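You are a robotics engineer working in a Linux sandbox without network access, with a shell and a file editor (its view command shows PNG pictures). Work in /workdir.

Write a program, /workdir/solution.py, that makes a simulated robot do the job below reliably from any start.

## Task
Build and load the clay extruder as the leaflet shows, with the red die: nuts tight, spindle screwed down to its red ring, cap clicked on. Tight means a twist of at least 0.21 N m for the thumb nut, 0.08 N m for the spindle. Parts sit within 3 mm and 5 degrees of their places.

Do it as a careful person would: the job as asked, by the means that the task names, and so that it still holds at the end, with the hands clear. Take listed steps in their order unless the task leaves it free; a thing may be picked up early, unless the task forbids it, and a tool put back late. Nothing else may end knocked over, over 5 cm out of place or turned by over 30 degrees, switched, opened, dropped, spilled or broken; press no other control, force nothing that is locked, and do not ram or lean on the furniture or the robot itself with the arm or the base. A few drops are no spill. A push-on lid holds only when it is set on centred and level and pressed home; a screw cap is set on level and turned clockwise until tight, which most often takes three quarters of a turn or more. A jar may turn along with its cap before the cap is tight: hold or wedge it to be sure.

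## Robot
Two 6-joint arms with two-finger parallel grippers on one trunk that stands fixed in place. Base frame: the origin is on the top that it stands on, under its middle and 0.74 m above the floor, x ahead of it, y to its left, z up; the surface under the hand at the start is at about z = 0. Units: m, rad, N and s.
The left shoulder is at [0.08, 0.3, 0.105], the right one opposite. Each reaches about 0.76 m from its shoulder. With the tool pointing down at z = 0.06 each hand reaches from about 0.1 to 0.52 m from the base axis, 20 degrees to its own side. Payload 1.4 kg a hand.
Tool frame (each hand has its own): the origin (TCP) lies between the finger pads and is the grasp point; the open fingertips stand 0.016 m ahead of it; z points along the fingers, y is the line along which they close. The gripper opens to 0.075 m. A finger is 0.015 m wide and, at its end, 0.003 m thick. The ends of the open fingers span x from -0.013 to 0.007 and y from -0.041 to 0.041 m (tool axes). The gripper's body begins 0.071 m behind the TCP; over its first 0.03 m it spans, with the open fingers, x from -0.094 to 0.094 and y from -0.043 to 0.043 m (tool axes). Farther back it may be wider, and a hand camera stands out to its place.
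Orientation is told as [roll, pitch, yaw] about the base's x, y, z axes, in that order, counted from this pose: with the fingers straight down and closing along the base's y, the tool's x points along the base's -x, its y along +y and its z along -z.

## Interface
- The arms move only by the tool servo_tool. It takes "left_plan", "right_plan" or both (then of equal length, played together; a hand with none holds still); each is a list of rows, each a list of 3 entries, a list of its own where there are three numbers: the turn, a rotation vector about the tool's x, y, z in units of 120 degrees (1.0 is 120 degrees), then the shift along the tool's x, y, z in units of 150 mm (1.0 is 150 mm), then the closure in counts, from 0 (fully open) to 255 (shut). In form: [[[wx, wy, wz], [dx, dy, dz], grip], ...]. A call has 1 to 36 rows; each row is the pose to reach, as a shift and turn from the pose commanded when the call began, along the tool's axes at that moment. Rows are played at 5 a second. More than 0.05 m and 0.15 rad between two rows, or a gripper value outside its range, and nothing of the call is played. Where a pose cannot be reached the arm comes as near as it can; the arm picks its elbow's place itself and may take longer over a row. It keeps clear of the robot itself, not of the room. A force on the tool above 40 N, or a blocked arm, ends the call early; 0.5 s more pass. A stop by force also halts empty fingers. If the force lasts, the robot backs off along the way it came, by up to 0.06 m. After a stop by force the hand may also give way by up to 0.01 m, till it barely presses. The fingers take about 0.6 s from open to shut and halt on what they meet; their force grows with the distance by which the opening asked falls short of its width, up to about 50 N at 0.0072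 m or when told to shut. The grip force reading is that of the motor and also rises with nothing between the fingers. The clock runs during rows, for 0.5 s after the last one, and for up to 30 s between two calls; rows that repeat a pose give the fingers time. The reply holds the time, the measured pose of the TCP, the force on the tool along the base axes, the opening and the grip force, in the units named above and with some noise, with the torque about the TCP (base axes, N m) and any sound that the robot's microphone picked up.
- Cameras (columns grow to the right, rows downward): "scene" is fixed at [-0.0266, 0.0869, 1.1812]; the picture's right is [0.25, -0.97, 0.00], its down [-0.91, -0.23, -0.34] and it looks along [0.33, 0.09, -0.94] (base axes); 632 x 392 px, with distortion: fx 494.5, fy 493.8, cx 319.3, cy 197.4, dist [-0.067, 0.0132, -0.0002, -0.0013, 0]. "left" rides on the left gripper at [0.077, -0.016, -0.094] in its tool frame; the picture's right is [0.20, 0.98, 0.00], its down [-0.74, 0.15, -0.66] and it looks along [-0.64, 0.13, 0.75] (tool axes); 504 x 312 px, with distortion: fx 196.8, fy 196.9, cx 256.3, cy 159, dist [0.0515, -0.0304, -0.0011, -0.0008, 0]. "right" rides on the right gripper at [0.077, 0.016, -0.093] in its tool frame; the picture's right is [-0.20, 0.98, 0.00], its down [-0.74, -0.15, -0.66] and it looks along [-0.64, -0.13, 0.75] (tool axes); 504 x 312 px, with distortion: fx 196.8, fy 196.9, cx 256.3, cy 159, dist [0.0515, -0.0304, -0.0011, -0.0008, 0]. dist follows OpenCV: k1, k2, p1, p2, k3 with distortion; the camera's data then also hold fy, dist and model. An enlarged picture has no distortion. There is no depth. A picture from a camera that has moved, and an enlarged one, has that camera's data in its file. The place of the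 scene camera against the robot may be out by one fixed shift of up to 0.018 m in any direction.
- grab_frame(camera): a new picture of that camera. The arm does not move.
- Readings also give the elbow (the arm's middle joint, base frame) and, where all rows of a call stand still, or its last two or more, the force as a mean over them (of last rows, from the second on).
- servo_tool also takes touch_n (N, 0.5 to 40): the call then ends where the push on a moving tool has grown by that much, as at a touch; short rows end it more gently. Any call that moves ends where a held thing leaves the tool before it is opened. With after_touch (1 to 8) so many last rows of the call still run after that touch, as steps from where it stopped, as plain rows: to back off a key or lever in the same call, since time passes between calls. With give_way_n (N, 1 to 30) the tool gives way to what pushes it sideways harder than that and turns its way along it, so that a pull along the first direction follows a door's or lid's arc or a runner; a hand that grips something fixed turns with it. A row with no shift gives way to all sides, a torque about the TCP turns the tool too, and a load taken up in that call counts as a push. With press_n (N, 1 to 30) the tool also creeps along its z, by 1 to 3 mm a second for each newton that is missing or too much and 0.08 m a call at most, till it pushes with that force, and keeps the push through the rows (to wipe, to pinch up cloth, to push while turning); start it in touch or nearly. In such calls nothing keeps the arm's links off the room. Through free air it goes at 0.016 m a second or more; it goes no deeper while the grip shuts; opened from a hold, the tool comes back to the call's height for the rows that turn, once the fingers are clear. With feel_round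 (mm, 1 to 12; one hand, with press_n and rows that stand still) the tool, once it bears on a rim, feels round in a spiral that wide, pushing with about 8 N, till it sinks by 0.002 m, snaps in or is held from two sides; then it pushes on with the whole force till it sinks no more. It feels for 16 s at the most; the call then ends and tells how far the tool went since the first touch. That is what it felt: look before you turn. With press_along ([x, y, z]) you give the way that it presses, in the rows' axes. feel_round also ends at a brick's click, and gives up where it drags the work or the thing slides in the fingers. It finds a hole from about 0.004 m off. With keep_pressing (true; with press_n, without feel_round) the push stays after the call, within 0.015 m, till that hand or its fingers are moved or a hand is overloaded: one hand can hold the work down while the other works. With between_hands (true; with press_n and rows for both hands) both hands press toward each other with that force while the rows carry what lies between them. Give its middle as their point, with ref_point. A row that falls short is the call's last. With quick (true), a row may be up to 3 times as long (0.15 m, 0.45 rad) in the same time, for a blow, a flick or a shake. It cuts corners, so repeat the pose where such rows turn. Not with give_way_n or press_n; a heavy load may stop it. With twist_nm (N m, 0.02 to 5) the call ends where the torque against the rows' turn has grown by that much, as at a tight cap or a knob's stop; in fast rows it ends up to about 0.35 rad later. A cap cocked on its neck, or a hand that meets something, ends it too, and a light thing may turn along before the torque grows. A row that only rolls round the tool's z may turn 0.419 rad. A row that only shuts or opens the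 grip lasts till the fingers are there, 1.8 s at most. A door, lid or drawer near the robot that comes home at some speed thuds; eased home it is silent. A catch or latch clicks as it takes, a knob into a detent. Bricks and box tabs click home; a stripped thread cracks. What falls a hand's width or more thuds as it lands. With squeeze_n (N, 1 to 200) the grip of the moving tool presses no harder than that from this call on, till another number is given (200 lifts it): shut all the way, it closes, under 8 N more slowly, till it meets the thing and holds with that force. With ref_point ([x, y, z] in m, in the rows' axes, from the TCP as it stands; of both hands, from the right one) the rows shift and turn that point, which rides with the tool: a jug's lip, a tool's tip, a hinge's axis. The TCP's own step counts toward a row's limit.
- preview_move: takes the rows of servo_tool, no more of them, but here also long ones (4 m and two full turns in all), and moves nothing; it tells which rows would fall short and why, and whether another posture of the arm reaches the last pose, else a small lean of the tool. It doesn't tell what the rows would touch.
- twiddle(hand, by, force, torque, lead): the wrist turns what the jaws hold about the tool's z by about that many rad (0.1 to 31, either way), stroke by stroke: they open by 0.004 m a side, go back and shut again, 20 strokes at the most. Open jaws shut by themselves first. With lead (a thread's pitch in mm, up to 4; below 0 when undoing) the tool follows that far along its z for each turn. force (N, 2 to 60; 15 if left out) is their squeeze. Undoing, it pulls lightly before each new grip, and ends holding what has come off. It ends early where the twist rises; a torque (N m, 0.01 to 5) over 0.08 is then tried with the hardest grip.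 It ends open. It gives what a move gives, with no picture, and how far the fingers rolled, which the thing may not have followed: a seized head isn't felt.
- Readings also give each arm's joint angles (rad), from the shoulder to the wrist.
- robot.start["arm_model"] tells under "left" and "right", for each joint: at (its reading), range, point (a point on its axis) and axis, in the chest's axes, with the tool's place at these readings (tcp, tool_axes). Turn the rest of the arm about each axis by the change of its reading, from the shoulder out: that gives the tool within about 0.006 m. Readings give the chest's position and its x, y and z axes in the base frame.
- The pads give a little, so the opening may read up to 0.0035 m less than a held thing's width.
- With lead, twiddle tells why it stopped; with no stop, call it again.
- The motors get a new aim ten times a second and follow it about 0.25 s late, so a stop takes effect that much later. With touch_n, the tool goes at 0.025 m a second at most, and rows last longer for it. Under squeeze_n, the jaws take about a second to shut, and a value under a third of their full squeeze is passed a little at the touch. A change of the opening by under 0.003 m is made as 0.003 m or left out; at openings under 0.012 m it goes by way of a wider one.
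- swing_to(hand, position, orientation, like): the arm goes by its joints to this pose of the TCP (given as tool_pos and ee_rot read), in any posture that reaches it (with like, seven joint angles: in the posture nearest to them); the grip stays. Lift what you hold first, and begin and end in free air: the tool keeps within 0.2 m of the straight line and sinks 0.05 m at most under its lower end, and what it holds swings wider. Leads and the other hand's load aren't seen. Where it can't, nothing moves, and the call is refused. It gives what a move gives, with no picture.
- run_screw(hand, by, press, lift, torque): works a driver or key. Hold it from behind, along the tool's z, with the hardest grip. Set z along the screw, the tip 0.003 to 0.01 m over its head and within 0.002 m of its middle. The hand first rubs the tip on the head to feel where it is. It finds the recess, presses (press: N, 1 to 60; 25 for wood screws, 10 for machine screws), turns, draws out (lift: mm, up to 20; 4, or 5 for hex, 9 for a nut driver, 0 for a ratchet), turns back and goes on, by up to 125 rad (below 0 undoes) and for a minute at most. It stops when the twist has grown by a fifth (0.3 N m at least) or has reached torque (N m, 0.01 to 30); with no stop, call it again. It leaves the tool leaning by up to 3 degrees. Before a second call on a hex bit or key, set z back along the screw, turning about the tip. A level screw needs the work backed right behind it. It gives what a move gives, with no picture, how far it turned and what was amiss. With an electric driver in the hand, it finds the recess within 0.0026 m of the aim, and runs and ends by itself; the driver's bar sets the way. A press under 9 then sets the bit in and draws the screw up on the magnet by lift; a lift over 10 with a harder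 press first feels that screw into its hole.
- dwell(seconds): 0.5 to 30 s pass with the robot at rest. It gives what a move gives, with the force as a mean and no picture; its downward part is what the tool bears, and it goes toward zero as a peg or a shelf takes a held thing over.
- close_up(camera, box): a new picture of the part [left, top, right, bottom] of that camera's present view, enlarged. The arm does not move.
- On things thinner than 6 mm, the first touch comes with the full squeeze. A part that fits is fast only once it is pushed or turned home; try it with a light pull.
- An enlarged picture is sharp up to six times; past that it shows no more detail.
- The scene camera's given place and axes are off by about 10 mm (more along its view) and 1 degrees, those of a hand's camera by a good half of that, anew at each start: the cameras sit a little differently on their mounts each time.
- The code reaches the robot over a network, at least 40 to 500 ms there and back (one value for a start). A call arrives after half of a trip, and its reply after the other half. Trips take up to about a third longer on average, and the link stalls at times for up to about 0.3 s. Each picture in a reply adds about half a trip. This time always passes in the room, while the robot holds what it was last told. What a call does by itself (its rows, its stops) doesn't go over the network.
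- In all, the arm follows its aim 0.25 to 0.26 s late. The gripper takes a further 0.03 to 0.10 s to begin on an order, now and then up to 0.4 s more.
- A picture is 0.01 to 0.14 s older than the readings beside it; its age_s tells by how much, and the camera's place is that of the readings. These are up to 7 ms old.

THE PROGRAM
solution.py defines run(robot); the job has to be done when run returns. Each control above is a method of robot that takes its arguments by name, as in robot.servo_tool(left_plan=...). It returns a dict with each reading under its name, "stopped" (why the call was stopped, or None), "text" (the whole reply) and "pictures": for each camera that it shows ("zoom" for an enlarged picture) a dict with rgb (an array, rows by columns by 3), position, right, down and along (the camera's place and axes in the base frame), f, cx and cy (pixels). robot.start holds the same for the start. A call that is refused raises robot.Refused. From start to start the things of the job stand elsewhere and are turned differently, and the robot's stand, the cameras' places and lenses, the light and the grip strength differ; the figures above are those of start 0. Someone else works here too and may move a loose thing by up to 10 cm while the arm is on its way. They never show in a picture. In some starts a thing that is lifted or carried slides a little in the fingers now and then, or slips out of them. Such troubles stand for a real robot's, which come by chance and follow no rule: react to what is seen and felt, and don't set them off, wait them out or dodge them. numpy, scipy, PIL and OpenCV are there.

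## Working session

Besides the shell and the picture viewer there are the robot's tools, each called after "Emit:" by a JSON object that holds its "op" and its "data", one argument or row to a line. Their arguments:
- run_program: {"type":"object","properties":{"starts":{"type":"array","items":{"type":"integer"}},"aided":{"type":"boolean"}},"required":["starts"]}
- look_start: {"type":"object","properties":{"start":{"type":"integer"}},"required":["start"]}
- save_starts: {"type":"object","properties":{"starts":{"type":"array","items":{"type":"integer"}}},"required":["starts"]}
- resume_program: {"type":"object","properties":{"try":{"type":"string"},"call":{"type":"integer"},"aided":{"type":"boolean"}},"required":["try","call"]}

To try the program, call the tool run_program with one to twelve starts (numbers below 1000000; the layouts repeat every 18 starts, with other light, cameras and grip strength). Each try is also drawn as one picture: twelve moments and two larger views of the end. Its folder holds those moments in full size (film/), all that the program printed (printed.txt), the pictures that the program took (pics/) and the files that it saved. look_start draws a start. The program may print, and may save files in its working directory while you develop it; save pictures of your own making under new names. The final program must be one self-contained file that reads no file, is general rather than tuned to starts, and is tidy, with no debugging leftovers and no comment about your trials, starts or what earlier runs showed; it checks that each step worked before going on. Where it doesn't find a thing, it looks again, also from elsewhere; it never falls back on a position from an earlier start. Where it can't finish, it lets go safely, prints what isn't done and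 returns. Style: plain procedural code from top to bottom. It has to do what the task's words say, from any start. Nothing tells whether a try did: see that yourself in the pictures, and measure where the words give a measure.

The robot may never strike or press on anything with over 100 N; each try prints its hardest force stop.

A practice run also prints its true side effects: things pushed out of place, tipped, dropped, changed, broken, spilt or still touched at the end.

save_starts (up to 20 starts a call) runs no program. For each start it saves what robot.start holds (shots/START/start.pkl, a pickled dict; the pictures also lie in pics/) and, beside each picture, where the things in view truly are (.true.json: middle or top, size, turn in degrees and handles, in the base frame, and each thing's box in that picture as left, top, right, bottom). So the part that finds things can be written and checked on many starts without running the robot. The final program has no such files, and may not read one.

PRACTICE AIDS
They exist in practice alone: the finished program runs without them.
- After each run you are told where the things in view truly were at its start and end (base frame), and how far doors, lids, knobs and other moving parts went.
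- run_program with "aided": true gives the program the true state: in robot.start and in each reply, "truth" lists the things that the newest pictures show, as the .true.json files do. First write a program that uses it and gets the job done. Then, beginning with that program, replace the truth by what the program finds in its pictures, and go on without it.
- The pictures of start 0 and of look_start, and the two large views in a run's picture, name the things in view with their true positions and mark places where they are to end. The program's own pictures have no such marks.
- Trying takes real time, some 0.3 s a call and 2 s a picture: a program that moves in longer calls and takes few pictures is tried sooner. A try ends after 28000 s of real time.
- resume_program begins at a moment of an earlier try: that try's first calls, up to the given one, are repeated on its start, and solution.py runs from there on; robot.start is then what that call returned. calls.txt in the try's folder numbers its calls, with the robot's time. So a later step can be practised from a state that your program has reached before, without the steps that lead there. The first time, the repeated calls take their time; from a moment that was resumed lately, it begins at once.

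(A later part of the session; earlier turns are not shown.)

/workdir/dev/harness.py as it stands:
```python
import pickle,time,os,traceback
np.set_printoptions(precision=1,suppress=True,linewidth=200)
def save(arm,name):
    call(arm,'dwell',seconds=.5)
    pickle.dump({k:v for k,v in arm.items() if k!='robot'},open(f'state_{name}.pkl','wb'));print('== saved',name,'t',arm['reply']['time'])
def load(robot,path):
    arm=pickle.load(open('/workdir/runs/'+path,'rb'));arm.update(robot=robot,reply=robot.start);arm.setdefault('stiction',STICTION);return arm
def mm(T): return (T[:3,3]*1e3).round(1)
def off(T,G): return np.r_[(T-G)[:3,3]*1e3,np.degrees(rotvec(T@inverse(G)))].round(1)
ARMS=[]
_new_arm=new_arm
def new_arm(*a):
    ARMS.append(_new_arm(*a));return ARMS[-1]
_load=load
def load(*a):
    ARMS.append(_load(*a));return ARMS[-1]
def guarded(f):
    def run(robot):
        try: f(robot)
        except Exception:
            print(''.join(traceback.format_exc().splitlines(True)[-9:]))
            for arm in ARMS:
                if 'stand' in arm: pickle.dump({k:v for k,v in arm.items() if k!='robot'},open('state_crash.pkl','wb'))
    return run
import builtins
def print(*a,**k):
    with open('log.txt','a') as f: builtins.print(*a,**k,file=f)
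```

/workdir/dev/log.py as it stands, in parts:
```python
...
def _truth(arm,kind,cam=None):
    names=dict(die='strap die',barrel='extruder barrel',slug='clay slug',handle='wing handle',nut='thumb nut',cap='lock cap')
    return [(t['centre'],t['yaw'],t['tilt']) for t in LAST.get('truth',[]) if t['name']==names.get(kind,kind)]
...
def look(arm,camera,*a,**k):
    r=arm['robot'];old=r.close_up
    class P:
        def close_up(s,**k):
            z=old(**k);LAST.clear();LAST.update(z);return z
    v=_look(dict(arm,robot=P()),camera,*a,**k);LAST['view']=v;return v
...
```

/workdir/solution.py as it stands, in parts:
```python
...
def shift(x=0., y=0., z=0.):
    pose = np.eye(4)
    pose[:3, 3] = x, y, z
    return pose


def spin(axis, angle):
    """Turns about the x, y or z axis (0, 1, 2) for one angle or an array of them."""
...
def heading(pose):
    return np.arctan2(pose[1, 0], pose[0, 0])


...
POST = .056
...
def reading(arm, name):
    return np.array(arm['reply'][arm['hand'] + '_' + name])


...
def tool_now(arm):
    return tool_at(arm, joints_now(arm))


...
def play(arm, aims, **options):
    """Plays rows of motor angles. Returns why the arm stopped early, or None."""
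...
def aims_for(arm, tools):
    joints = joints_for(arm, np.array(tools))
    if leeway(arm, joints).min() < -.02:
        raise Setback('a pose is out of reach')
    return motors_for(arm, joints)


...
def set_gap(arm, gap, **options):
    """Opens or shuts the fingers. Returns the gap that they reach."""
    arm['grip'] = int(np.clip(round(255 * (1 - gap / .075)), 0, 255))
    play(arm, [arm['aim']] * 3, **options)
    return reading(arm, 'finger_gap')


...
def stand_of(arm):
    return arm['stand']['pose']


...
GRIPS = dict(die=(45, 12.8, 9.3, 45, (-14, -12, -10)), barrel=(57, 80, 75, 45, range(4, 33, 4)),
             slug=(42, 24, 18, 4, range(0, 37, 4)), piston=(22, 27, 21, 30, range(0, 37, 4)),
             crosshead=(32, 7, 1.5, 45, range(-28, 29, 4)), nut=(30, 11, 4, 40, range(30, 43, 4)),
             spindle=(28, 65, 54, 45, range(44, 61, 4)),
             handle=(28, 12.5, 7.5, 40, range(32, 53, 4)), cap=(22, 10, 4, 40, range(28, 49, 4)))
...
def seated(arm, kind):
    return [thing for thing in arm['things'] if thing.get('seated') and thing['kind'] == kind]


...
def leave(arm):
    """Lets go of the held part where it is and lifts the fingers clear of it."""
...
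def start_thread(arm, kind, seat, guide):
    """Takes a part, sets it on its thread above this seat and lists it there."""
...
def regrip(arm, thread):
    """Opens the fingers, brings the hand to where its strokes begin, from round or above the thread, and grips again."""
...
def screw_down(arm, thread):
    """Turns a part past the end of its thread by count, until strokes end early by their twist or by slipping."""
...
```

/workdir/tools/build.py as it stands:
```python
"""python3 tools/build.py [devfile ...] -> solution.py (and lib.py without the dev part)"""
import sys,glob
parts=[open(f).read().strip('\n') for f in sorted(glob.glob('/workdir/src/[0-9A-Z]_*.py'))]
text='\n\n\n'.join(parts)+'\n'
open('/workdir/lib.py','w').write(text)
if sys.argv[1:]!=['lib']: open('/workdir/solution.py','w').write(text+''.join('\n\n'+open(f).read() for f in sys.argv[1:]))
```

```bash
cd /workdir && cat src/9_grasp.py src/A_handle.py
```

```text
# ---------------------------------------------------------------- choosing how to hold a part

# width between the fingers, height of the contact and of the fingertips (mm); squeeze (N); leans that suit the seat (degrees)
GRIPS = dict(die=(45, 12.8, 9.3, 45, (-14, -12, -10)), barrel=(57, 80, 75, 45, range(4, 33, 4)),
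             slug=(42, 24, 18, 4, range(0, 37, 4)), piston=(22, 27, 21, 30, range(0, 37, 4)),
             crosshead=(32, 7, 1.5, 45, range(-28, 29, 4)), nut=(30, 11, 4, 40, range(30, 43, 4)),
             spindle=(28, 65, 54, 45, range(44, 61, 4)),
             handle=(28, 12.5, 7.5, 40, range(32, 53, 4)), cap=(22, 10, 4, 40, range(28, 49, 4)))
ALL_ROUND, BOTH_WAYS = np.radians(np.arange(-180, 180, 15)), np.array([0, np.pi])
# The directions in which the fingers may close on a part, on the table and at its seat, where they are not free.
TABLE_YAWS = dict(die=BOTH_WAYS, crosshead=BOTH_WAYS, handle=BOTH_WAYS,
                  spindle=np.add.outer(BOTH_WAYS, np.radians([0, -8, 8, -16, 16])).ravel())
SEAT_YAWS = dict(die=BOTH_WAYS, barrel=BOTH_WAYS, crosshead=BOTH_WAYS, handle=np.radians([-46, 46]))
# How far above its seat a part is still free, and how far above it the straight way down begins.
FREE = dict(die=(.007, .11), barrel=(.009, .03), slug=(.016, .031), piston=(.022, .034), crosshead=(.009, .012),
            nut=(.011, .022), spindle=(.008, .019), handle=(.032, .04), cap=(.012, .02))
ROOM = .012


def grip_pose(kind, yaw, lean):
    """The tool's pose on a part, in the part's frame, for one yaw or an array of them."""
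    _, contact, tip = np.array(GRIPS[kind][:3]) / 1000
    ahead = .006 if kind in LYING else .016 - (contact - tip - .006 * abs(np.sin(lean))) / np.cos(lean)
    return shift(z=contact) @ spin(2, yaw) @ spin(1, -lean) @ DOWNWARD @ shift(z=-ahead)


def open_gap(kind):
    """The gap for going down over a part; at the die the fingertips are to land on the flange."""
    return GRIPS[kind][0] / 1000 + (.007 if kind == 'die' else .016)


def hover_back(kind):
    """How far back along its axis the tool stands to look at a part before it takes it."""
    return .026 + (height_of(kind) - GRIPS[kind][2] / 1000 if kind not in LYING else .026)


def ease(arm, paths, gap, obstacles):
    """For paths of tool poses, how much room they leave in the worst place, up to ROOM; joint limits count too."""
    joints = joints_for(arm, paths)
    score = np.minimum(leeway(arm, joints).min(1) * .1 - .003, ROOM)
    reached = score > 0
    if reached.any():
        room = clearance(arm, joints[reached].reshape(-1, 6), tool_balls(arm, gap), obstacles, floor=-.008)
        score[reached] = np.minimum(score[reached], room.reshape(reached.sum(), -1).min(1))
    return score


def pick_ease(arm, kind, tools, obstacles):
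    """The ease of taking a part with the tool at each of these poses."""
    paths = np.stack([tools @ shift(z=-hover_back(kind)), tools @ shift(z=-hover_back(kind) / 2), tools, shift(z=.028) @ tools], 1)
    return ease(arm, paths, open_gap(kind), obstacles) - .001 * abs(np.nan_to_num(joints_for(arm, tools)[:, 4:])).sum(1)


def best_pick(arm, thing, lean):
    """The easiest yaw at which to take a thing with this lean, after its ease."""
    kind = thing['kind']
    yaws = TABLE_YAWS.get(kind, ALL_ROUND)
    score = pick_ease(arm, kind, thing['pose'] @ grip_pose(kind, yaws, lean), in_the_way(arm, thing))
    score -= .01 * abs(wrapped(yaws, np.pi)) * (kind in LYING)
    return score.max(), yaws[score.argmax()]


def best_seat(arm, thing, seat, lean):
    """The easiest yaw at which to bring a thing to its seat with this lean, after its ease."""
    kind, obstacles = thing['kind'], in_the_way(arm, thing)
    yaws = SEAT_YAWS.get(kind, ALL_ROUND)
    tools = seat @ grip_pose(kind, yaws, lean)
    paths = np.stack([shift(z=FREE[kind][0]) @ tools, shift(z=.004) @ tools], 1)
    score = ease(arm, paths, GRIPS[kind][0] / 1000 - .006, obstacles) - .002 * abs(np.nan_to_num(joints_for(arm, tools)[:, 4:])).sum(1)
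    return score.max(), yaws[score.argmax()]


def choose_grip(arm, thing, seat):
    """The lean and yaw for taking a thing, and the yaw at its seat, that suit both places best. None if none does."""
    choices, leans = [], np.radians(GRIPS[thing['kind']][4])
    seats = [best_seat(arm, thing, seat, lean) for lean in leans]
    for lean, (giving, seat_yaw) in zip(leans, seats):
        taking, yaw = best_pick(arm, thing, lean)
        if taking > .002 and giving >= min(0, max(seats)[0]):
            choices.append((min(taking, giving) + .3 * max(taking, giving) - .004 * abs(lean), lean, yaw, seat_yaw))
    return max(choices)[1:] if choices else None


def free_spots(arm, kind, but=None):
    """Poses on bare table, clear of the other things, at which a part may be laid down."""
    reach = norm(arm['bare'][:, :2] - arm['foot'][:2, 3], axis=1)
    spots, lying = arm['bare'][(reach > .15) & (reach < .46)], LYING.get(kind, np.eye(4))
    bare = np.zeros(GRID.shape[:2], np.uint8)
    bare[cells_of(arm['bare'][:, :2])] = 1
    room = cv2.distanceTransform(cv2.dilate(bare, np.ones((11, 11))), cv2.DIST_L2, 3)[cells_of(spots[:, :2])] * CELL + .03
    room = np.min([room] + [distance_to(solids, pose, spots + [0, 0, .003]) for solids, pose in in_the_way(arm, but)], 0)
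    room -= norm(apply(lying, corners(SHAPES[kind]))[:, :2], axis=1).max()
    spots = spots[room > min(.03, np.sort(room)[-10:].min() - 1e-6)]
    return np.array([shift(*spot) @ spin(2, yaw) @ lying for spot in arm['dice'].permutation(spots)[:40] for yaw in ALL_ROUND[::2]])


def odd_grips(kind):
    """Tool poses on a part that serve to move it on the table, and by how much each is less good than a plain one."""
    places = [(0, TABLE_YAWS.get(kind, ALL_ROUND) if kind != 'die' else ALL_ROUND)]
    if kind == 'crosshead':
        places += [(x, BOTH_WAYS) for x in (-.036, -.018, .018, .036)]
    elif kind == 'handle':
        places += [(0, BOTH_WAYS + skew) for skew in (-.5, -.25, .25, .5)]
        places += [(x, BOTH_WAYS + skew) for x in (-.052, .052) for skew in (-.35, 0, .35)]
    leans = np.radians(np.arange(-48, 67, 6))
    if kind in LYING:
        leans = np.radians(np.outer([1, -1], np.arange(46, 119, 6))).ravel()
    grips = [(shift(x) @ grip, .04 * abs(x) + .002 * abs(wrapped(yaw, np.pi)) * (kind in SYMMETRY))
             for x, yaws in places for lean in leans for yaw, grip in zip(yaws, grip_pose(kind, yaws, lean))]
    return np.array([grip for grip, _ in grips]), np.array([cost for _, cost in grips])


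def choose_detour(arm, thing, seat=None):
    """The ease of moving a thing, the grip, and a spot to lay it down at from which it can go to its seat, if one is given."""
    kind, obstacles = thing['kind'], in_the_way(arm, thing)
    (grips, costs), spots = odd_grips(kind), free_spots(arm, kind, thing)
    taking, retaking = pick_ease(arm, kind, thing['pose'] @ grips, obstacles), ROOM
    if seat is not None:
        seats = sorted(((best_seat(arm, thing, seat, lean)[0], lean) for lean in np.radians(GRIPS[kind][4])), reverse=True)
        retaking = np.max([np.minimum(giving + .004, pick_ease(arm, kind, spots @ grip_pose(kind, yaw, lean), obstacles))
                           for giving, lean in seats[:6:2] for yaw in BOTH_WAYS], 0)
    choices = []
    for i in np.argsort(costs - taking)[:12:2]:
        laying = np.minimum(retaking, pick_ease(arm, kind, spots @ grips[i], obstacles))
        choices.append((min(taking[i], laying.max()) + .3 * max(taking[i], laying.max()) - costs[i], i, laying.argmax()))
    _, i, spot = max(choices)
    return taking[i], grips[i], spots[spot]


def choose_move(arm, thing, seat):
    """What to move, with which grip and where to, for a thing that cannot go straight to its seat: itself or a neighbour."""
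    room, grip, spot = choose_detour(arm, thing, seat)
    if room < .003:
        neighbours = [(distance_to(SHAPES[other['kind']], other['pose'], middle_of(thing)), i, other)
                      for i, other in enumerate(loose(arm)) if other['kind'] in GRIPS and other is not thing]
        for _, _, other in sorted(neighbour for neighbour in neighbours if neighbour[0] < .08):
            aside = choose_detour(arm, other)
            if aside[0] > room + .002:
                return other, *aside[1:]
    if room < -.001:
        raise Setback(f'the {thing["kind"]} lies where the fingers cannot take it')
    return thing, grip, spot
# ---------------------------------------------------------------- taking a part from the table

def loose(arm, kind=None):
    return [thing for thing in arm['things'] if not thing.get('seated') and thing['kind'] not in ('stand', 'leaflet')
            and kind in (None, thing['kind'])]


def seated(arm, kind):
    return [thing for thing in arm['things'] if thing.get('seated') and thing['kind'] == kind]


def list_seated(arm, kind, seat):
    arm['things'].append(dict(kind=kind, pose=seat, seated=True))
    return arm['things'][-1]


def is_listed(arm, thing):
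    return any(other is thing for other in arm['things'])


def forget(arm, thing):
    arm['things'] = [other for other in arm['things'] if other is not thing]


def doubt_place(arm, thing):
    if is_listed(arm, thing):
        forget(arm, thing)
        arm['doubted'].append(thing)


def point_camera(arm, point, near, far):
    """Points the open hand at a point from this range of distances, with nothing in the camera's way. Returns whether it could."""
    way, lean, roll, back = arm['dice'].uniform([-np.pi, 0, -np.pi, near], [np.pi, 1.05, np.pi, far], (6000, 4)).T
    tools = shift(*point) @ spin(2, way) @ spin(1, -lean) @ spin(2, roll) @ DOWNWARD
    tools[:, :3, 3] -= back[:, None] * tools[:, :3, 2]
    tools = tools[leeway(arm, joints_for(arm, tools)) > .08][:500]
    if not len(tools):
        return False
    joints, sights = joints_for(arm, tools), (tools @ mount_of(arm))[:, :3, 3] - point
    lines = point + np.linspace(.15, 1, 12)[:, None, None] * sights
    beside = np.min([distance_to(solids, pose, lines) for solids, pose in in_the_way(arm) + [(MAST, np.eye(4))]], 0)
    slant = np.arccos(sights[:, 2] / norm(sights, axis=1))
    cost = abs(joints[:, 4:]).sum(1) + 5 * norm(sights, axis=1) + 5 * np.maximum(slant - .8, 0) + 30 * np.maximum(.04 - beside, 0).sum(0)
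    room = clearance(arm, joints, tool_balls(arm, .075), in_the_way(arm), floor=.07)
    best = np.argmax(np.minimum(room, .035) - .003 * cost - (room < .012))
    if room[best] >= .012:
        travel(arm, joints[best])
        set_gap(arm, .075)
    return room[best] >= .012


def overlook(arm, point):
    """Looks at a place on the table from well above everything, and checks what lies round it."""
    if point_camera(arm, np.r_[point[:2], .03], .11, .2):
        for thing in loose(arm):
            if norm((middle_of(thing) - point)[:2]) < .16:
                check(arm, thing, .012)
        scan(arm, arm['hand'])


def check(arm, thing, doubt, give=0.):
    """Measures a loose thing anew, and doubts it if it is plainly not there. Returns whether its place can be relied on."""
    pose, quality = measure(arm, arm['hand'], thing['kind'], thing['pose'], doubt, thing)
    if quality > SEEN:
        thing['pose'] = on_table(arm, arm['hand'], thing['kind'], pose, give)
    elif thing.get('faint') and not quality < SEEN / 5:
        return True
    elif quality <= SEEN:
        doubt_place(arm, thing)
    return quality > SEEN


def search(arm, kind, count=1):
    """A loose part of this kind, once so many are listed: found by the scene camera, else by the hand camera."""
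    def lacking():
        return len(loose(arm, kind)) < count

    if lacking():
        scan(arm, arm['hand'])
    for swing in (1.9, 0):
        if lacking():
            travel(arm, parked(arm, swing))
            scan(arm, 'scene')
    for reach, angles in ((.4, (0, .6, -.6, 1.2, -1.2)), (.2, (-1, 0, 1)), (.58, (.9, .45, 0, -.45, -.9))):
        for angle in angles:
            if lacking():
                overlook(arm, arm['foot'][:3, 3] * [1, 1, 0] + reach * np.array([np.cos(angle), np.sin(angle), 0]))
    if lacking():
        raise Setback(f'the {kind} is not to be found')
    return loose(arm, kind)[0]


def is_holding(arm, kind):
    return -.006 - .008 * (kind == 'handle') < reading(arm, 'finger_gap') - GRIPS[kind][0] / 1000 < .003


def measure_held(arm):
    """Measures how the part sits between the fingers."""
    held, tool = arm['held'], tool_now(arm)
    if not is_holding(arm, held['kind']):
        raise Setback(f'the {held["kind"]} is no longer between the fingers')
    shape, guess = SHAPES[held['kind']], tool @ held['pose']
    view = look(arm, arm['hand'], apply(guess, corners(shape)), .008)
    axes = np.kron(np.eye(2), tool[:3, :3])
    spread = axes @ np.diag(np.square([.003, .001, .003, .015, .04 if held['kind'] in LYING else .08, .015])) @ axes.T
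    others, pivot, fits = in_view(arm, arm['hand']), apply(tool, [0, 0, .011]), []
    for swung in (0, -.15, .15, -.3, .3):
        found = fit(view, shape, nudged(guess, np.r_[0, 0, 0, swung * tool[:3, 1]], pivot), spread, others, .006, pivot)
        fits.append(fit(dict(view, lenient=.6), shape, found['pose'], spread, others, pivot=pivot))
        if fits[-1]['score'] > .75:
            break
    found = max(fits, key=lambda found: found['score'] + .08 * (found is fits[0]))
    if found['score'] > .6:
        held['pose'] = inverse(tool) @ found['pose']
    return found


def grasp(arm, thing, grip):
    """Goes over a thing, looks again and takes it with the tool at this pose on it. Returns False if it is not where it was."""
    kind, expected = thing['kind'], thing['pose']
    set_gap(arm, open_gap(kind))
    travel(arm, joints_for(arm, expected @ grip @ shift(z=-hover_back(kind))))
    if not check(arm, thing, .008, .003):
        doubt_place(arm, thing)
        return False
    if norm((thing['pose'] - expected)[:3, 3]) > .008:
        return False
    if kind not in TABLE_YAWS:
        thing['pose'] = shift(*thing['pose'][:3, 3]) @ spin(2, heading(expected))
    elif abs(wrapped(heading(thing['pose']) - heading(expected))) > .2:
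        return False
    goal = thing['pose'] @ grip
    glide(arm, goal @ shift(z=-hover_back(kind) + .02))
    settle(arm, goal @ shift(z=-hover_back(kind) + .02), .002)
    glide(arm, goal)
    settle(arm, goal, .001, 5)
    set_gap(arm, 0, squeeze_n=GRIPS[kind][3])
    if not is_holding(arm, kind):
        arm['barred'] = arm['barred'][-2:] + [joints_now(arm)]
        let_go(arm, open_gap(kind), hover_back(kind))
        doubt_place(arm, thing)
        return False
    forget(arm, thing)
    arm['held'] = dict(kind=kind, pose=inverse(tool_now(arm)) @ thing['pose'])
    glide(arm, shift(z=.025) @ tool_now(arm))
    measure_held(arm)
    return True


def let_go(arm, gap, back):
    """Opens the fingers and draws them back along the tool's axis."""
    arm['held'] = None
    set_gap(arm, gap)
    glide(arm, tool_now(arm) @ shift(z=-back))


def lay_down(arm, goal):
    """Lays the held part on the table, with the tool at this pose."""
    kind = arm['held']['kind']
    goal = shift(z=-apply(goal @ arm['held']['pose'], corners(SHAPES[kind]))[:, 2].min()) @ goal
    travel(arm, joints_for(arm, shift(z=.025) @ goal))
    glide(arm, shift(z=.004) @ goal)
    glide(arm, shift(z=-.001) @ goal)
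    pose = tool_now(arm) @ arm['held']['pose']
    if kind in LYING:
        pose = shift(*apply(pose, [0, 0, .0505])[:2]) @ spin(2, np.arctan2(pose[1, 2], pose[0, 2])) @ LYING[kind]
    let_go(arm, open_gap(kind), hover_back(kind))
    arm['things'].insert(0, dict(kind=kind, pose=pose))
    check(arm, arm['things'][0], .008)


def put_aside(arm):
    """Lays the held part on a free spot of the table."""
    kind, spots = arm['held']['kind'], free_spots(arm, arm['held']['kind'])
    tools = np.vstack([spots @ spin(2, yaw) @ inverse(arm['held']['pose']) for yaw in BOTH_WAYS])
    lay_down(arm, tools[pick_ease(arm, kind, tools, in_the_way(arm)).argmax()])


def take(arm, kind, seat):
    """Takes a part of this kind so that it can go to the seat. Returns the yaw that it is to have there."""
    for _ in range(8):
        thing = search(arm, kind)
        overlook(arm, middle_of(thing))
        if not is_listed(arm, thing):
            continue
        choice = choose_grip(arm, thing, seat)
        if choice:
            lean, yaw, seat_yaw = choice
            if grasp(arm, thing, grip_pose(kind, yaw, lean)):
                arm['held']['pose'] = arm['held']['pose'] @ spin(2, yaw)
                return seat_yaw
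        else:
            thing, grip, spot = choose_move(arm, thing, seat)
            if grasp(arm, thing, grip):
                lay_down(arm, spot @ grip)
    raise Setback(f'the {kind} could not be taken')


# ---------------------------------------------------------------- setting a part in its place

# Where a part is tried round its measured place: along the camera's line of sight, where the measure is weakest, and across it.
NUDGES = sorted(((along, across) for along in np.arange(-3, 4) * .0015 for across in np.arange(-2, 3) * .0012),
                key=lambda nudge: np.hypot(nudge[0] / 2.2, nudge[1]))[:19]


def seen_shift(arm, guide, point):
    """By how much the hand camera sees a seated thing away from its listed place, at this point."""
    shape = SHAPES[guide['kind']]
    view = look(arm, arm['hand'], [point], .085 if guide['kind'] in ('stand', 'crosshead') else .045) or look(arm, arm['hand'])
    others = in_view(arm, arm['hand'], guide)
    if arm['held']:
        others.append((SHAPES[arm['held']['kind']], tool_now(arm) @ arm['held']['pose']))
    found = fit(view, shape, guide['pose'], [.002, .002, .001, .003, .003, .005], others, search=.004, pivot=point)
    return np.clip(found['change'][:3], -.002, .002) if found['score'] > .5 else np.zeros(3), found


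def bring(arm, seat, guide):
    """Carries the held part over its seat and measures it, and the guide if any. Returns the tool's pose that seats it."""
    kind = arm['held']['kind']
    travel(arm, joints_for(arm, leaned(arm, shift(z=FREE[kind][1]) @ seat @ inverse(arm['held']['pose']))))
    measure_held(arm)
    plumb(arm, seat @ inverse(arm['held']['pose']), FREE[kind][1], FREE[kind][0] + .004)
    measure_held(arm)
    correction = seen_shift(arm, guide, seat[:3, 3])[0] if guide else np.zeros(3)
    return shift(*correction) @ seat @ inverse(arm['held']['pose'])


def lower(arm, goal):
    """Lowers the held part from where it is free to the goal; where it catches, it is lifted and tried beside."""
    kind, foot = arm['held']['kind'], arm['held']['pose'][:3, 3]
    free, sight = FREE[kind][0], apply(goal, foot) - (goal @ mount_of(arm))[:3, 3]

    def height_now():
        return apply(tool_now(arm), foot)[2] - apply(goal, foot)[2]

    def sinks(x, y, height, extra=0.):
        glide(arm, leaned(arm, shift(x, y, height - extra) @ goal, foot), .004)
        return height_now() < max(height + .003, .001 if kind in THREADS else .002)

    for along, across in NUDGES:
        x, y = spin(2, np.arctan2(sight[1], sight[0]))[:2, :2] @ [along + .0012 * (kind in THREADS), across]
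        above = leaned(arm, shift(x, y, free) @ goal, foot)
        glide(arm, above)
        settle(arm, above)
        if kind in THREADS and height_now() < free / 2:
            return  # the thread has caught it
        if all(sinks(x, y, height) or sinks(x, y, height, .002) for height in np.linspace(free, -.002, int(free / .009) + 2)[1:]):
            return
    raise Setback(f'the {kind} does not go in')


def leave(arm):
    """Lets go of the held part where it is and lifts the fingers clear of it."""
    kind, arm['held'] = arm['held']['kind'], None
    clear = height_of(kind) - GRIPS[kind][2] / 1000 + .008
    set_gap(arm, reading(arm, 'finger_gap') + .006)
    rise(arm, clear)
    if FREE[kind][1] > clear + .03:
        set_gap(arm, .03)
        rise(arm, FREE[kind][1] - clear)


def inspect(arm, thing, seat):
    """Measures a listed part that should be at this seat. Returns its pose and the share of its outline that fits."""
    kind, shape, others = thing['kind'], SHAPES[thing['kind']], in_view(arm, arm['hand'], thing)
    view = look(arm, arm['hand'], apply(seat, corners(shape)), .02) or look(arm, arm['hand'])
    spread = [.001, .001, .006, .05, .05, .03 if kind in SYMMETRY else .001]
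    fits = [fit(view, shape, shift(z=z) @ seat, spread, others) for z in (0, .006, .012, -.006)]
    fits = [fit(dict(view, lenient=.6), shape, found['pose'], spread, others) for found in fits]
    return max(fits, key=lambda found: found['score'])
```

```bash
cd /workdir && cat dev/t2.py; ls runs | tail -30; sed -n 285,296p runs/048_start5/calls.txt | cut -c1-200; grep -n "^#" runs/048_start5/log.txt; cat runs/048_start5/strokes.txt | head -70
```

```text
def preview(arm,joints):
    moves=inverse(links(arm['aim'])[3])@links(np.array(joints))[3]
    rows=[[(rotvec(m)/np.radians(120)).tolist(),(m[:3,3]/.15).tolist(),0] for m in moves]
    return arm['robot'].preview_move(**{arm['hand']+'_plan':rows})
def run(robot):
    arms=[new_arm(robot,h) for h in ('left','right')]
    for arm in arms:
        rise(arm,.18);follow(arm,divide(motors(arm),parked(arm,1.9)))
    arm=arms[1];arm['errors']['base']*=0
    home=np.array([0,-.3,1.6,1.2,0,0.]);follow(arm,divide(motors(arm),home))
    d=np.random.default_rng(int(abs(robot.start['left_tool_pos'][0])*1e4));out=[];balls=tool_balls(arm,.075)
    while len(out)<450:
        r=d.uniform(.05,.36);a=d.uniform(-2.4,2.4)
        T=shift(.06+r*np.cos(a),-.3+r*np.sin(a),d.uniform(.01,.25))@spin(2,d.uniform(-3.2,3.2))@spin(1,d.uniform(-1,.7))@DOWNWARD
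        q=joints_for(arm,T)
        if leeway(arm,q)<.05: continue
        c=clearance(arm,q,balls,[],floor=-1)[0]/2.5
        if not -.02<c<.06: continue
        mid=home.copy();mid[[0,5]]=q[[0,5]]*[.6,1]
        path=list(np.linspace(arm['aim'],mid,6)[1:])+list(np.linspace(mid,q,17)[1:])
        try: t=preview(arm,path)['text']
        except robot.Refused as e: t=str(e)
        out.append((np.array(path),t))
    pickle.dump(out,open('probe.pkl','wb'))
run=guarded(run)
045_start6
045_start7
045_start8
046_start0
046_start1
046_start2
046_start3
046_start4
046_start6
046_start7
046_start8
047_start10
047_start11
047_start12
047_start13
047_start14
047_start15
047_start16
047_start17
047_start2
047_start3
047_start5
047_start9
048_start12
048_start13
048_start15
048_start16
048_start17
048_start3
048_start5
285 441.2 s servo_tool
286 442.7 s servo_tool
287 444.3 s servo_tool
288 445.9 s servo_tool
289 447.6 s servo_tool
290 449.5 s servo_tool
291 451.1 s servo_tool
292 452.8 s servo_tool
293 453.1 s close_up
294 456.8 s servo_tool
295 458.3 s servo_tool
296 458.5 s close_up
1:# calibrate 20.6
2:# seat_die 136.0
10:# seat_barrel 195.7
18:# load_slug 253.5
26:# load_slug 302.2
35:# seat_piston 351.7
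44:# seat_crosshead 400.0
52:# fasten_nut 452.8
59:# fasten_nut 875.3
68:# fasten_spindle 1337.0
80:# seat_handle 1945.9
91:# square_handle 2036.3
93:# click_cap 2057.4
105:# stand_back 2140.0
nut 116 - -0.05 [0.36, -0.144, 0.196] 63.0 0
nut 116 - -0.02 [0.36, -0.144, 0.196] -53.0 0
nut 115 - 0.05 [0.36, -0.144, 0.195] -169.0 0
nut 115 - 0.05 [0.36, -0.144, 0.195] 81.0 0
nut 115 - 0.02 [0.36, -0.144, 0.195] -34.0 0
nut 115 - 0.0 [0.36, -0.144, 0.194] -143.0 0
nut 115 - 0.05 [0.36, -0.144, 0.194] 101.0 0
nut 115 - 0.03 [0.36, -0.144, 0.193] -10.0 0
nut 115 - 0.05 [0.36, -0.144, 0.193] -125.0 0
nut 116 - 0.09 [0.36, -0.144, 0.193] 125.0 0
nut 115 - 0.05 [0.36, -0.144, 0.192] 9.0 0
nut 115 - 0.07 [0.36, -0.144, 0.192] -100.0 0
nut 115 - 0.03 [0.36, -0.144, 0.191] 145.0 0
nut 116 - 0.02 [0.36, -0.144, 0.191] 35.0 0
nut 115 - 0.07 [0.36, -0.144, 0.191] -81.0 0
nut 116 - 0.01 [0.36, -0.144, 0.19] 170.0 0
nut 115 - 0.01 [0.36, -0.144, 0.19] 54.0 0
nut 116 - 0.04 [0.36, -0.144, 0.189] -54.0 0
nut 115 - 0.05 [0.36, -0.144, 0.189] -170.0 0
nut 112 - 0.68 [0.36, -0.144, 0.189] 138.0 0
nut 64 ght_hand):_the_torque_grew_by_the_amount_asked;_the_commanded_pose_is_now_the_measured_one 0.1 [0.36, -0.144, 0.189] 137.0 0
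nut 66 ght_hand):_the_torque_grew_by_the_amount_asked;_the_commanded_pose_is_now_the_measured_one 0.13 [0.36, -0.144, 0.189] 136.0 0
nut 66 ght_hand):_the_torque_grew_by_the_amount_asked;_the_commanded_pose_is_now_the_measured_one 0.14 [0.36, -0.144, 0.189] 136.0 0
nut 120 - 0.04 [0.36, -0.256, 0.196] 152.0 0
nut 119 - 0.06 [0.36, -0.256, 0.196] 32.0 0
nut 119 - 0.03 [0.36, -0.256, 0.195] -87.0 0
nut 120 - 0.03 [0.36, -0.256, 0.195] 152.0 0
nut 120 - 0.07 [0.36, -0.256, 0.194] 32.0 0
nut 120 - 0.01 [0.36, -0.256, 0.194] -86.0 0
nut 119 - 0.06 [0.36, -0.256, 0.194] 153.0 0
nut 119 - 0.04 [0.36, -0.256, 0.193] 34.0 0
nut 120 - 0.04 [0.36, -0.256, 0.193] -83.0 0
nut 119 - 0.03 [0.36, -0.256, 0.192] 153.0 0
nut 120 - 0.0 [0.36, -0.256, 0.192] 32.0 0
nut 120 - 0.01 [0.36, -0.256, 0.192] -86.0 0
nut 119 - 0.07 [0.36, -0.256, 0.191] 153.0 0
nut 119 - 0.03 [0.36, -0.256, 0.191] 33.0 0
nut 119 - 0.04 [0.36, -0.256, 0.19] -86.0 0
nut 119 - 0.06 [0.36, -0.256, 0.19] 153.0 0
nut 119 - 0.08 [0.36, -0.256, 0.189] 33.0 0
nut 119 - 0.01 [0.36, -0.256, 0.189] -85.0 0
nut 23 ght_hand):_the_torque_grew_by_the_amount_asked;_the_commanded_pose_is_now_the_measured_one 0.14 [0.36, -0.256, 0.189] -110.0 0
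nut 34 ght_hand):_the_torque_grew_by_the_amount_asked;_the_commanded_pose_is_now_the_measured_one 0.14 [0.36, -0.256, 0.189] -122.0 0
nut 2 ght_hand):_the_torque_grew_by_the_amount_asked;_the_commanded_pose_is_now_the_measured_one 0.02 [0.36, -0.256, 0.189] -122.0 0
nut 68 _18_(right_hand):_the_held_thing_left_the_tool;_the_commanded_pose_is_now_the_measured_one -0.03 [0.36, -0.256, 0.189] -127.0 0
nut 73 _20_(right_hand):_the_held_thing_left_the_tool;_the_commanded_pose_is_now_the_measured_one -0.05 [0.36, -0.256, 0.189] -128.0 0
nut 71 _19_(right_hand):_the_held_thing_left_the_tool;_the_commanded_pose_is_now_the_measured_one -0.01 [0.36, -0.256, 0.189] -129.0 0
nut 75 _21_(right_hand):_the_held_thing_left_the_tool;_the_commanded_pose_is_now_the_measured_one -0.05 [0.36, -0.256, 0.189] -130.0 0
spindle 116 - -0.01 [0.359, -0.199, 0.225] 149.0 0
spindle 116 - 0.06 [0.359, -0.199, 0.225] 66.0 0
spindle 116 - 0.02 [0.359, -0.199, 0.225] -29.0 0
spindle 116 - 0.05 [0.359, -0.199, 0.224] -119.0 0
spindle 100 ght_hand):_the_torque_grew_by_the_amount_asked;_the_commanded_pose_is_now_the_measured_one 0.02 [0.359, -0.199, 0.224] 167.0 0
spindle 10 ght_hand):_the_torque_grew_by_the_amount_asked;_the_commanded_pose_is_now_the_measured_one 0.06 [0.359, -0.199, 0.224] 172.0 0
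spindle 116 - 0.04 [0.359, -0.199, 0.223] 56.0 0
spindle 116 - 0.06 [0.359, -0.199, 0.223] -35.0 0
spindle 116 - 0.0 [0.359, -0.199, 0.222] -120.0 0
spindle 116 - -0.06 [0.359, -0.199, 0.222] 146.0 0
spindle 116 - 0.02 [0.359, -0.199, 0.222] 52.0 0
spindle 116 - -0.01 [0.359, -0.199, 0.221] -37.0 0
spindle 115 - 0.05 [0.359, -0.199, 0.221] -122.0 0
spindle 116 - 0.02 [0.359, -0.199, 0.22] 145.0 0
spindle 116 - 0.06 [0.359, -0.199, 0.22] 53.0 0
spindle 116 - 0.0 [0.359, -0.199, 0.219] -42.0 0
spindle 116 - 0.02 [0.359, -0.199, 0.219] -134.0 0
spindle 116 - 0.08 [0.359, -0.199, 0.219] 136.0 0
spindle 116 - -0.02 [0.359, -0.199, 0.218] 46.0 0
spindle 116 - -0.06 [0.359, -0.199, 0.218] -40.0 0
spindle 116 - -0.03 [0.359, -0.199, 0.217] -126.0 0
spindle 116 - 0.02 [0.359, -0.199, 0.217] 147.0 0
```

```bash
cd /workdir && cat src/7_route.py src/8_calibrate.py
```

```text
# ---------------------------------------------------------------- keeping clear of things

MAST = [rod('black', 58, 0, 50), rod('black', 36, 0, 900)]
FOOT = [rod('black', 48, -105, 45), rod('black', 68, -105, 18), slab('black', 43, 113, -105, -44)]
GUARD = [rod('black', 33, 0, 78)]  # round the seated barrel, which a brush would cock
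CARRY = .05  # the height at which parts are carried over the table
HAND_BALLS = np.array([(x, y, -91, 20) for x in (-74, -54, -34, -14) for y in (-23, 0, 23)]
                      + [(-44, 0, -125, 35), (-44, 0, -150, 35), (20, 0, -112, 11), (42, 0, -112, 11), (62, 0, -108, 11)]) / 1000


def finger_balls(gap):
    balls = []
    for z in (14.5, 8, 0, -11, -24, -37, -50, -60, -69):
        low, high, thick = [np.interp(-z, *np.array(FINGER).T[[0, i]] * [[-1], [1]]) for i in (1, 2, 3)]
        for x in np.linspace(low + thick / 2, high - thick / 2, 4):
            balls += [(x, side * (500 * gap + thick / 2), z, thick / 2) for side in (-1, 1)]
    return np.array(balls) / 1000


def filling(solids, pose):
    """Balls (x, y, z, radius) that roughly fill a body."""
    balls = []
    for part in solids:
        radius = np.clip(part['half'].min(), .005, .012)
        axes = [np.linspace(-1, 1, int(2 * half / radius / 1.5) + 1) * max(half - radius, 0) for half in part['half']]
        centres = np.stack(np.meshgrid(*axes), -1).reshape(-1, 3)
        if part['radius']:
            centres[:, :2] /= np.maximum(norm(centres[:, :2], axis=1) / max(part['radius'] - radius, 1e-4), 1)[:, None]
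        if part['half'][2] > .001:
            balls += [(*centre, radius) for centre in apply(pose, centres + part['middle'])]
    return np.array(balls)


def tool_balls(arm, gap, held=None):
    """The hand, with the thing that it holds, as balls in the tool's frame."""
    balls = [finger_balls(gap), HAND_BALLS, [(.083, -.017 * np.sign(arm['foot'][1, 3]), -.102, .02)]]
    return np.vstack(balls + ([filling(SHAPES[held['kind']], held['pose'])] if held else []))


def in_the_way(arm, but=None):
    """The bodies to keep clear of; a thing that was not seen again counts until it is found."""
    return bodies(arm['things'] + arm['doubted'], but) + [(GUARD, barrel['pose']) for barrel in seated(arm, 'barrel')]


def distance_to(solids, pose, points):
    """Distance of points from a body, negative inside."""
    local, nearest = apply(inverse(pose), points), np.inf
    for part in solids:
        if part['half'][2] > .001:
            x, y, z = np.moveaxis(abs(local - part['middle']) - part['half'] + np.array([1, 1, 0]) * part['radius'], -1, 0)
            flat = np.hypot(np.maximum(x, 0), np.maximum(y, 0)) + np.minimum(np.maximum(x, y), 0) - part['radius']
            nearest = np.minimum(nearest, np.hypot(np.maximum(flat, 0), np.maximum(z, 0)) + np.minimum(np.maximum(flat, z), 0))
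    return nearest


def clearance(arm, joints, balls, obstacles, floor=0.):
    """For rows of joint angles, the room between the arm and the obstacles, the table at that floor, and the robot itself."""
    joints = np.atleast_2d(joints)
    reached = leeway(arm, joints) > .02
    room = np.full(len(joints), -1.)
    if not reached.any():
        return room
    upper, fore, wrist, tool = [base_of(arm) @ link for link in links(joints[reached])]

    def placed(link, local):
        return np.array(local)[:, :3] @ link[:, :3, :3].transpose(0, 2, 1) + link[:, None, :3, 3]

    hand = np.concatenate([placed(tool, balls), placed(wrist, [(0, 0, 0), (0, 0, -WRIST), (.05, 0, -WRIST)])], 1)
    points = np.concatenate([hand, placed(fore, [(x, 0, .06) for x in (.04, .09, .14, .19)])], 1)
    radii = np.r_[balls[:, 3], [.045] * 3, [.035] * 4]
    nearest = points[..., 2] - floor
    for solids, pose in obstacles:
        near = norm(points - pose[:3, 3], axis=-1) < norm(corners(solids), axis=1).max() + .12
        nearest[near] = np.minimum(nearest[near], distance_to(solids, pose, points[near]))
    itself = np.minimum(distance_to(MAST, np.eye(4), points), distance_to(FOOT, arm['foot'], points))
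    folded = norm(hand[:, :, None] - placed(upper, [(0, 0, z) for z in (.06, .12, .18)])[:, None], axis=-1).min(-1) - .038
    itself = np.min([(itself - radii).min(1), (folded - radii[:-4]).min(1), norm(fore[:, :2, 3], axis=1) - .12], 0)
    room[reached] = np.minimum((nearest - radii).min(1), 2.5 * itself)  # the robot's own place is known better
    for barred in arm['barred']:
        room[reached] = np.minimum(room[reached], .2 * (norm(joints[reached] - barred, axis=1) - .15))
    return room


def hazard(arm, joints):
    """How badly a held part would land from here: from high up, tilted, or on other things."""
    if not arm['held']:
        return np.zeros(joints.shape[:-1])
    kind, parts = arm['held']['kind'], tool_at(arm, joints) @ arm['held']['pose']
    tilt = np.arccos(np.clip(parts[..., 2, 2], -1, 1)) * (kind not in LYING)
    open_table = cv2.distanceTransform(np.uint8(~covered(arm['things'])), cv2.DIST_L2, 3) * CELL
    above_things = np.clip(2 - open_table[cells_of(parts[..., :2, 3])] / .025, 0, 1)
    return np.maximum(parts[..., 2, 3] - CARRY, 0) / .025 + tilt / .1 + 3 * above_things


def waypoints(arm, start, goal, spread):
    """Random joint angles round the way from start to goal; most of them keep a held part level and low."""
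    dice, count = arm['dice'], 300
    joints = start + dice.choice(np.linspace(0, 1, 5), (count, 1)) * (goal - start) + dice.normal(0, spread, (count, 6))
    if not arm['held']:
        return joints
    parts = tool_at(arm, joints) @ arm['held']['pose']
    if arm['held']['kind'] not in LYING:
        parts[:, :3, :3] = spin(2, np.arctan2(parts[:, 1, 0], parts[:, 0, 0]))[:, :3, :3]
    parts[:, 2, 3] = CARRY + dice.choice([0, 0, 0, .02, .05, .1, .15], count)
    return np.where(dice.random((count, 1)) < spread / 3, joints, joints_for(arm, parts @ inverse(arm['held']['pose'])))


def route(arm, goal, balls, obstacles, margin):
    """Joint waypoints to the goal that keep the margin, except near ends that lie closer. None if there is no way."""
    ends = np.array([np.clip(joints_now(arm), LOW + arm['errors']['offset'] + .025, HIGH + arm['errors']['offset'] - .025), goal])
    room, tools = clearance(arm, ends, balls, obstacles) - .003, tool_at(arm, ends)

    def clear(rows, floor=0.):
        away = norm(tool_at(arm, rows)[:, None, :3, 3] - tools[:, :3, 3], axis=-1)
        return clearance(arm, rows, balls, obstacles, floor) > np.minimum(margin, (room + .2 * np.maximum(away - .035, 0)).min(1))

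    exits = joints_for(arm, np.array([leaned(arm, shift(z=up) @ tool @ shift(z=-back)) for tool in tools
                                      for up, back in ((.025, 0), (.06, 0), (.1, 0), (0, .05), (0, .1))]))
    nodes, lengths, free = np.vstack([ends, exits[clear(exits)]]), np.zeros((2, 2)), set()
    for spread in (.15 if arm['held'] else 0, .25, .4, .6):
        if spread:
            fresh = np.vstack([waypoints(arm, *ends, spread * share) for share in (1, 2)])
            nodes = np.vstack([nodes, arm['dice'].permutation(fresh[clear(fresh, .01 if arm['held'] else .06)])[:60]])
        steps, old = nodes[:, None] - nodes, lengths
        risk = hazard(arm, np.array([nodes + share * steps for share in (.15, .5, .85)])).mean(0)
        lengths = norm(steps * [2, 2, 2, 1, 1, .5], axis=-1) * (1 + risk) + .2
        lengths[:len(old), :len(old)][np.isinf(old)] = np.inf
        for _ in range(150):
            before = dijkstra(lengths, indices=1, return_predecessors=True)[1]
            path = [0]
            while path[-1] > -1 and path[-1] != 1:
                path.append(before[path[-1]])
            if path[-1] != 1:
                break
            for a, b in zip(path, path[1:]):
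                if (a, b) not in free and not clear(np.array(divide(nodes[a], nodes[b], .012, .06))).all():
                    lengths[a, b] = lengths[b, a] = np.inf
                    break
                free.add((a, b))
            else:
                return list(nodes[path[1:]])
    return None


def travel(arm, goal, margin=.025):
    """Moves through free air to these joint angles."""
    if leeway(arm, goal) < 0:
        raise Setback('a pose is out of reach')
    balls = tool_balls(arm, reading(arm, 'finger_gap'), arm['held'])
    for share in (1, .5, .3):
        path = route(arm, goal, balls, in_the_way(arm), margin * share)
        if path:
            aims = [motors(arm)] + list(motors_for(arm, np.array(path)))
            stopped = follow(arm, [row for a, b in zip(aims, aims[1:]) for row in divide(a, b)])
            if stopped:
                raise Setback(f'the arm was stopped on its way ({stopped})')
            return
    raise Setback('there is no clear way for the arm')


def leaned(arm, tool, point=(0, 0, 0)):
    """The tool's pose, leaned about one of its points no more than the wrist needs: ahead, or outward off to the side."""
    pivot = apply(tool, point)
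    outward = np.arctan2(*(pivot - arm['foot'][:3, 3])[1::-1])
    hinge = shift(*pivot) @ spin(2, outward - np.clip(outward, -.55, .55))
    options = hinge @ spin(1, -np.arange(0, 1.2, .01)) @ inverse(hinge) @ tool
    return options[np.argmax(leeway(arm, joints_for(arm, options)) > .03)]


def plumb(arm, tool, start, end):
    """Moves the hand straight up or down, from one height above this pose to another."""
    heights = np.linspace(start, end, int(abs(end - start) / .012) + 2)[1:]
    return follow(arm, aims_for(arm, [leaned(arm, shift(z=z) @ tool) for z in heights]))


def rise(arm, height):
    return plumb(arm, tool_now(arm), 0, height)


def parked(arm, swing=1.9):
    """The arm swung to its own side with the hand high; it is drawn in when it points at the table."""
    shoulder = 0 if swing > 1.5 else -.45
    return np.array([swing * np.sign(arm['foot'][1, 3]), shoulder, 1 - shoulder, 1.3, 0, 0])
# ---------------------------------------------------------------- calibrating the arm on the stand

TYPICAL, SPREAD = [np.concatenate([entry[i] for entry in ERRORS.values()]).astype(float) for i in (0, 1)]
STAND_MIDDLE = np.array([0, 0, .06])
STAND_MARKS = np.array([(x, y, z, 1) for y in (-POST, POST) for x, z in ((-.05, 0), (.05, 0), (0, .05), (0, .17))])


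def with_errors(arm, vector):
    cuts = np.cumsum([len(value) for value, _ in ERRORS.values()])[:-1]
    return dict(arm, errors=dict(zip(ERRORS, np.split(vector, cuts))))


def stand_seen(arm, first, angles, ways):
    """Where the hand camera has the stand, first taken to be at that pose, for rows of motor angles."""
    x, y, yaw = arm['errors']['stand']
    return inverse(tool_at(arm, true_joints(arm, angles, ways)) @ mount_of(arm)) @ first @ shift(x, y) @ spin(2, yaw)


def differences(poses, others):
    return np.concatenate([(poses - others)[..., :3, :] @ np.append(STAND_MIDDLE, 1), rotvec(poses @ inverse(others))], -1)


def next_viewpoint(arm, first, estimate, doubt, margin):
    """Of many clear poses that show the stand, the joint angles that tell most about the errors."""
    dice, count = arm['dice'], 4000
    towards = np.arctan2(*(stand_of(arm)[:2, 3] - arm['foot'][:2, 3])[::-1])
    cameras = (shift(*apply(stand_of(arm), [0, 0, .08])) @ spin(2, towards + dice.uniform(-1.4, 1.4, count))
               @ spin(1, np.pi / 2 + dice.uniform(.2, 1.2, count)) @ spin(2, -np.pi / 2 + dice.uniform(-1, 1, count)))
    cameras[:, :3, 3] -= cameras[:, :3, 2] * dice.uniform(.2, .38, (count, 1))
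    cameras = cameras @ spin(0, dice.uniform(-.5, -.2, count)) @ spin(1, dice.uniform(-.4, .4, count))
    marks = inverse(cameras) @ stand_of(arm) @ STAND_MARKS.T
    above_fingers = (abs(marks[:, :2] / marks[:, 2:3] + [[0], [.42]]) < [[1.1], [.33]]).all(1)
    cameras = cameras[above_fingers.mean(1) > .6]
    options = joints_for(arm, cameras @ inverse(mount_of(arm)))
    options = options[leeway(arm, options) > .12][:250]
    options = options[clearance(arm, options, tool_balls(arm, .075), in_the_way(arm), floor=.06) > margin]
    if not len(options):
        raise Setback('there is no clear view of the stand')
    angles = motors_for(arm, options)
    seen = np.array([stand_seen(with_errors(arm, estimate + change), first, angles, 0) for change in np.eye(len(estimate) + 1, len(estimate), -1) * 1e-5])
    slopes = differences(seen[1:], seen[0]).transpose(1, 2, 0) / 1e-5 / np.array([.001] * 3 + [.003] * 3)[:, None]
    gain = np.linalg.slogdet(np.eye(6) + slopes @ doubt @ slopes.transpose(0, 2, 1))[1]
    best = np.argmax(gain - .5 * norm(options - joints_now(arm), axis=1))
    return options[best], np.sqrt(np.diag(slopes[best] @ doubt @ slopes[best].T)[:3].max()) / 1000


def sight_stand(arm, doubt):
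    """The stand as the hand camera shows it now, or None."""
    guess, shape = stand_of(arm), SHAPES['stand']
    view = look(arm, arm['hand'], apply(guess, corners(shape)), doubt + .01)
    if view is None:
        return None
    others, pivot = in_view(arm, arm['hand'], arm['stand']), apply(guess, STAND_MIDDLE)
    along = (pivot - view['pose'][:3, 3]) / norm(pivot - view['pose'][:3, 3])
    fits = []
    for depth in np.array([0, -.4, .4, -.8, .8]) * doubt:
        found = fit(view, shape, shift(*along * depth) @ guess, [doubt] * 3 + [2 * doubt] * 3, others[-1:], doubt)
        found = fit(view, shape, found['pose'], [.02] * 3 + [.06] * 3, others[-1:], .003)
        fits.append(fit(view, shape, found['pose'], [.02] * 3 + [.06] * 3, others, pivot=apply(found['pose'], STAND_MIDDLE)))
        if fits[-1]['score'] > .75:
            break
    best = max(fits, key=lambda found: found['score'])
    if best['score'] < .62 or best['count'] < 80:
        return None
    whiten = np.linalg.cholesky(inverse(inverse(best['weight']) + np.diag(np.square([.0004] * 3 + [.0015] * 3)))).T
    return dict(angles=motors(arm), way=arm['way'], camera=view['pose'], pose=best['pose'], whiten=whiten)


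def sight_fingers(arm):
    """The TCP in the hand camera's frame, by the outline of the fingertips, or None."""
    tool, shape = tool_now(arm), hand_shape(reading(arm, 'finger_gap'))[1:]
    view = look(arm, arm['hand'], apply(tool, [(0, -.06, 0), (0, .06, 0)]))
    found = fit(view, shape, tool, [.008] * 3 + [.003] * 3, search=.012, pivot=tool[:3, 3])
    found = fit(dict(view, lenient=.6), shape, found['pose'], [.004] * 3 + [.003] * 3, pivot=found['pose'][:3, 3])
    return apply(inverse(view['pose']), found['pose'][:3, 3]) if found['score'] > .85 else None


def stand_of(arm):
    return arm['stand']['pose']


def calibrate(arm, wanted=14):
    """Estimates the arm's errors and the stand's pose from views of it and of the fingertips; the scene's things move along."""
    first, estimate, doubt, sights, tips = stand_of(arm), TYPICAL, np.diag(SPREAD ** 2), [], []

    def misfit(vector):
        batch = {key: np.array([sight[key] for sight in sights]) for key in sights[0]}
        model = with_errors(arm, vector)
        expected = batch['camera'] @ stand_seen(model, first, batch['angles'], batch['way'])
        miss = (batch['whiten'] @ differences(expected, batch['pose'])[..., None])[..., 0]
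        reach = (inverse(mount_of(model))[:3, 3] - np.median(tips, 0)) / [.0003, .0004, .0006] if tips else []
        return np.r_[(miss / (1 + (miss ** 2).sum(1, keepdims=True) / 20) ** .25).ravel(), reach, (vector - TYPICAL) / SPREAD]

    for _ in range(2 * wanted):
        margin = .07 if len(sights) < 2 else .04
        joints, unsure = next_viewpoint(arm, first, estimate, doubt, margin)
        travel(arm, joints, margin)
        call(arm, 'dwell', seconds=.5)
        sight, tip = sight_stand(arm, min(2 * unsure + .005, .07)), sight_fingers(arm)
        if tip is not None:
            tips.append(tip)
        if sight:
            sights.append(sight)
            solved = least_squares(misfit, estimate, x_scale=SPREAD, max_nfev=30)
            estimate, doubt = solved.x, inverse(solved.jac.T @ solved.jac)
            arm['errors'] = with_errors(arm, estimate)['errors']
            x, y, yaw = arm['errors']['stand']
            correction = first @ shift(x, y) @ spin(2, yaw) @ inverse(stand_of(arm))
            arm['scene'], arm['bare'] = correction @ arm['scene'], apply(correction, arm['bare'])
            for thing in arm['things']:
                thing['pose'] = correction @ thing['pose']
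        if len(sights) == wanted:
            return
    if len(sights) < wanted / 2:
        raise Setback('the hand camera does not show the stand well')
```

```bash
cd /workdir && cat > dev/t2.py <<'E'
import builtins
def probe(arm,thread,shut):
    regrip(arm,thread)
    if not shut: set_gap(arm,GRIPS[thread['kind']][0]/1000+.012)
    yaws=thread['yaws'];out=[]
    for yaw in np.arange(yaws[0],yaws[0]-1.5,-.09)[1:]:
        tool=thread['pose']@spin(2,yaw)@thread['grip']
        q=aims_for(arm,[tool])[0]
        s=play(arm,[q,q,q])
        out.append('%.0f:%.2f/%.1f%s'%(np.degrees(yaws[0]-heading(tool_now(arm)@inverse(thread['grip']))),reading(arm,'torque')[2],1e3*reading(arm,'finger_gap'),'!' if s else ''))
        if s: break
    look(arm,arm['hand'])
    builtins.print('shut' if shut else 'open',' '.join(out),reading(arm,'grip_force'),_truth(arm,thread['kind']))
def run(robot):
    arm=load(robot,'048_start5/state_07.pkl')
    seat = stand_of(arm) @ shift(0, POST, .181)
    start_thread(arm,'nut',seat,None)
    probe(arm,arm['thread'],True)
    regrip(arm,arm['thread'])
    screw_down(arm,arm['thread'])
    for shut in (True,False,True,True): probe(arm,arm['thread'],shut)
    leave(arm);arm['thread']=None
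    seat = stand_of(arm) @ shift(z=.1655)
    start_thread(arm,'spindle',seat,seated(arm,'crosshead')[0])
    probe(arm,arm['thread'],True)
    regrip(arm,arm['thread'])
    screw_down(arm,arm['thread'])
    for shut in (True,False,True,True): probe(arm,arm['thread'],shut)
run=guarded(run)
E
python3 tools/build.py dev/harness.py dev/log.py dev/t2.py && python3 -c "import ast;ast.parse(open('solution.py').read())"
```

```text
(no output)
```

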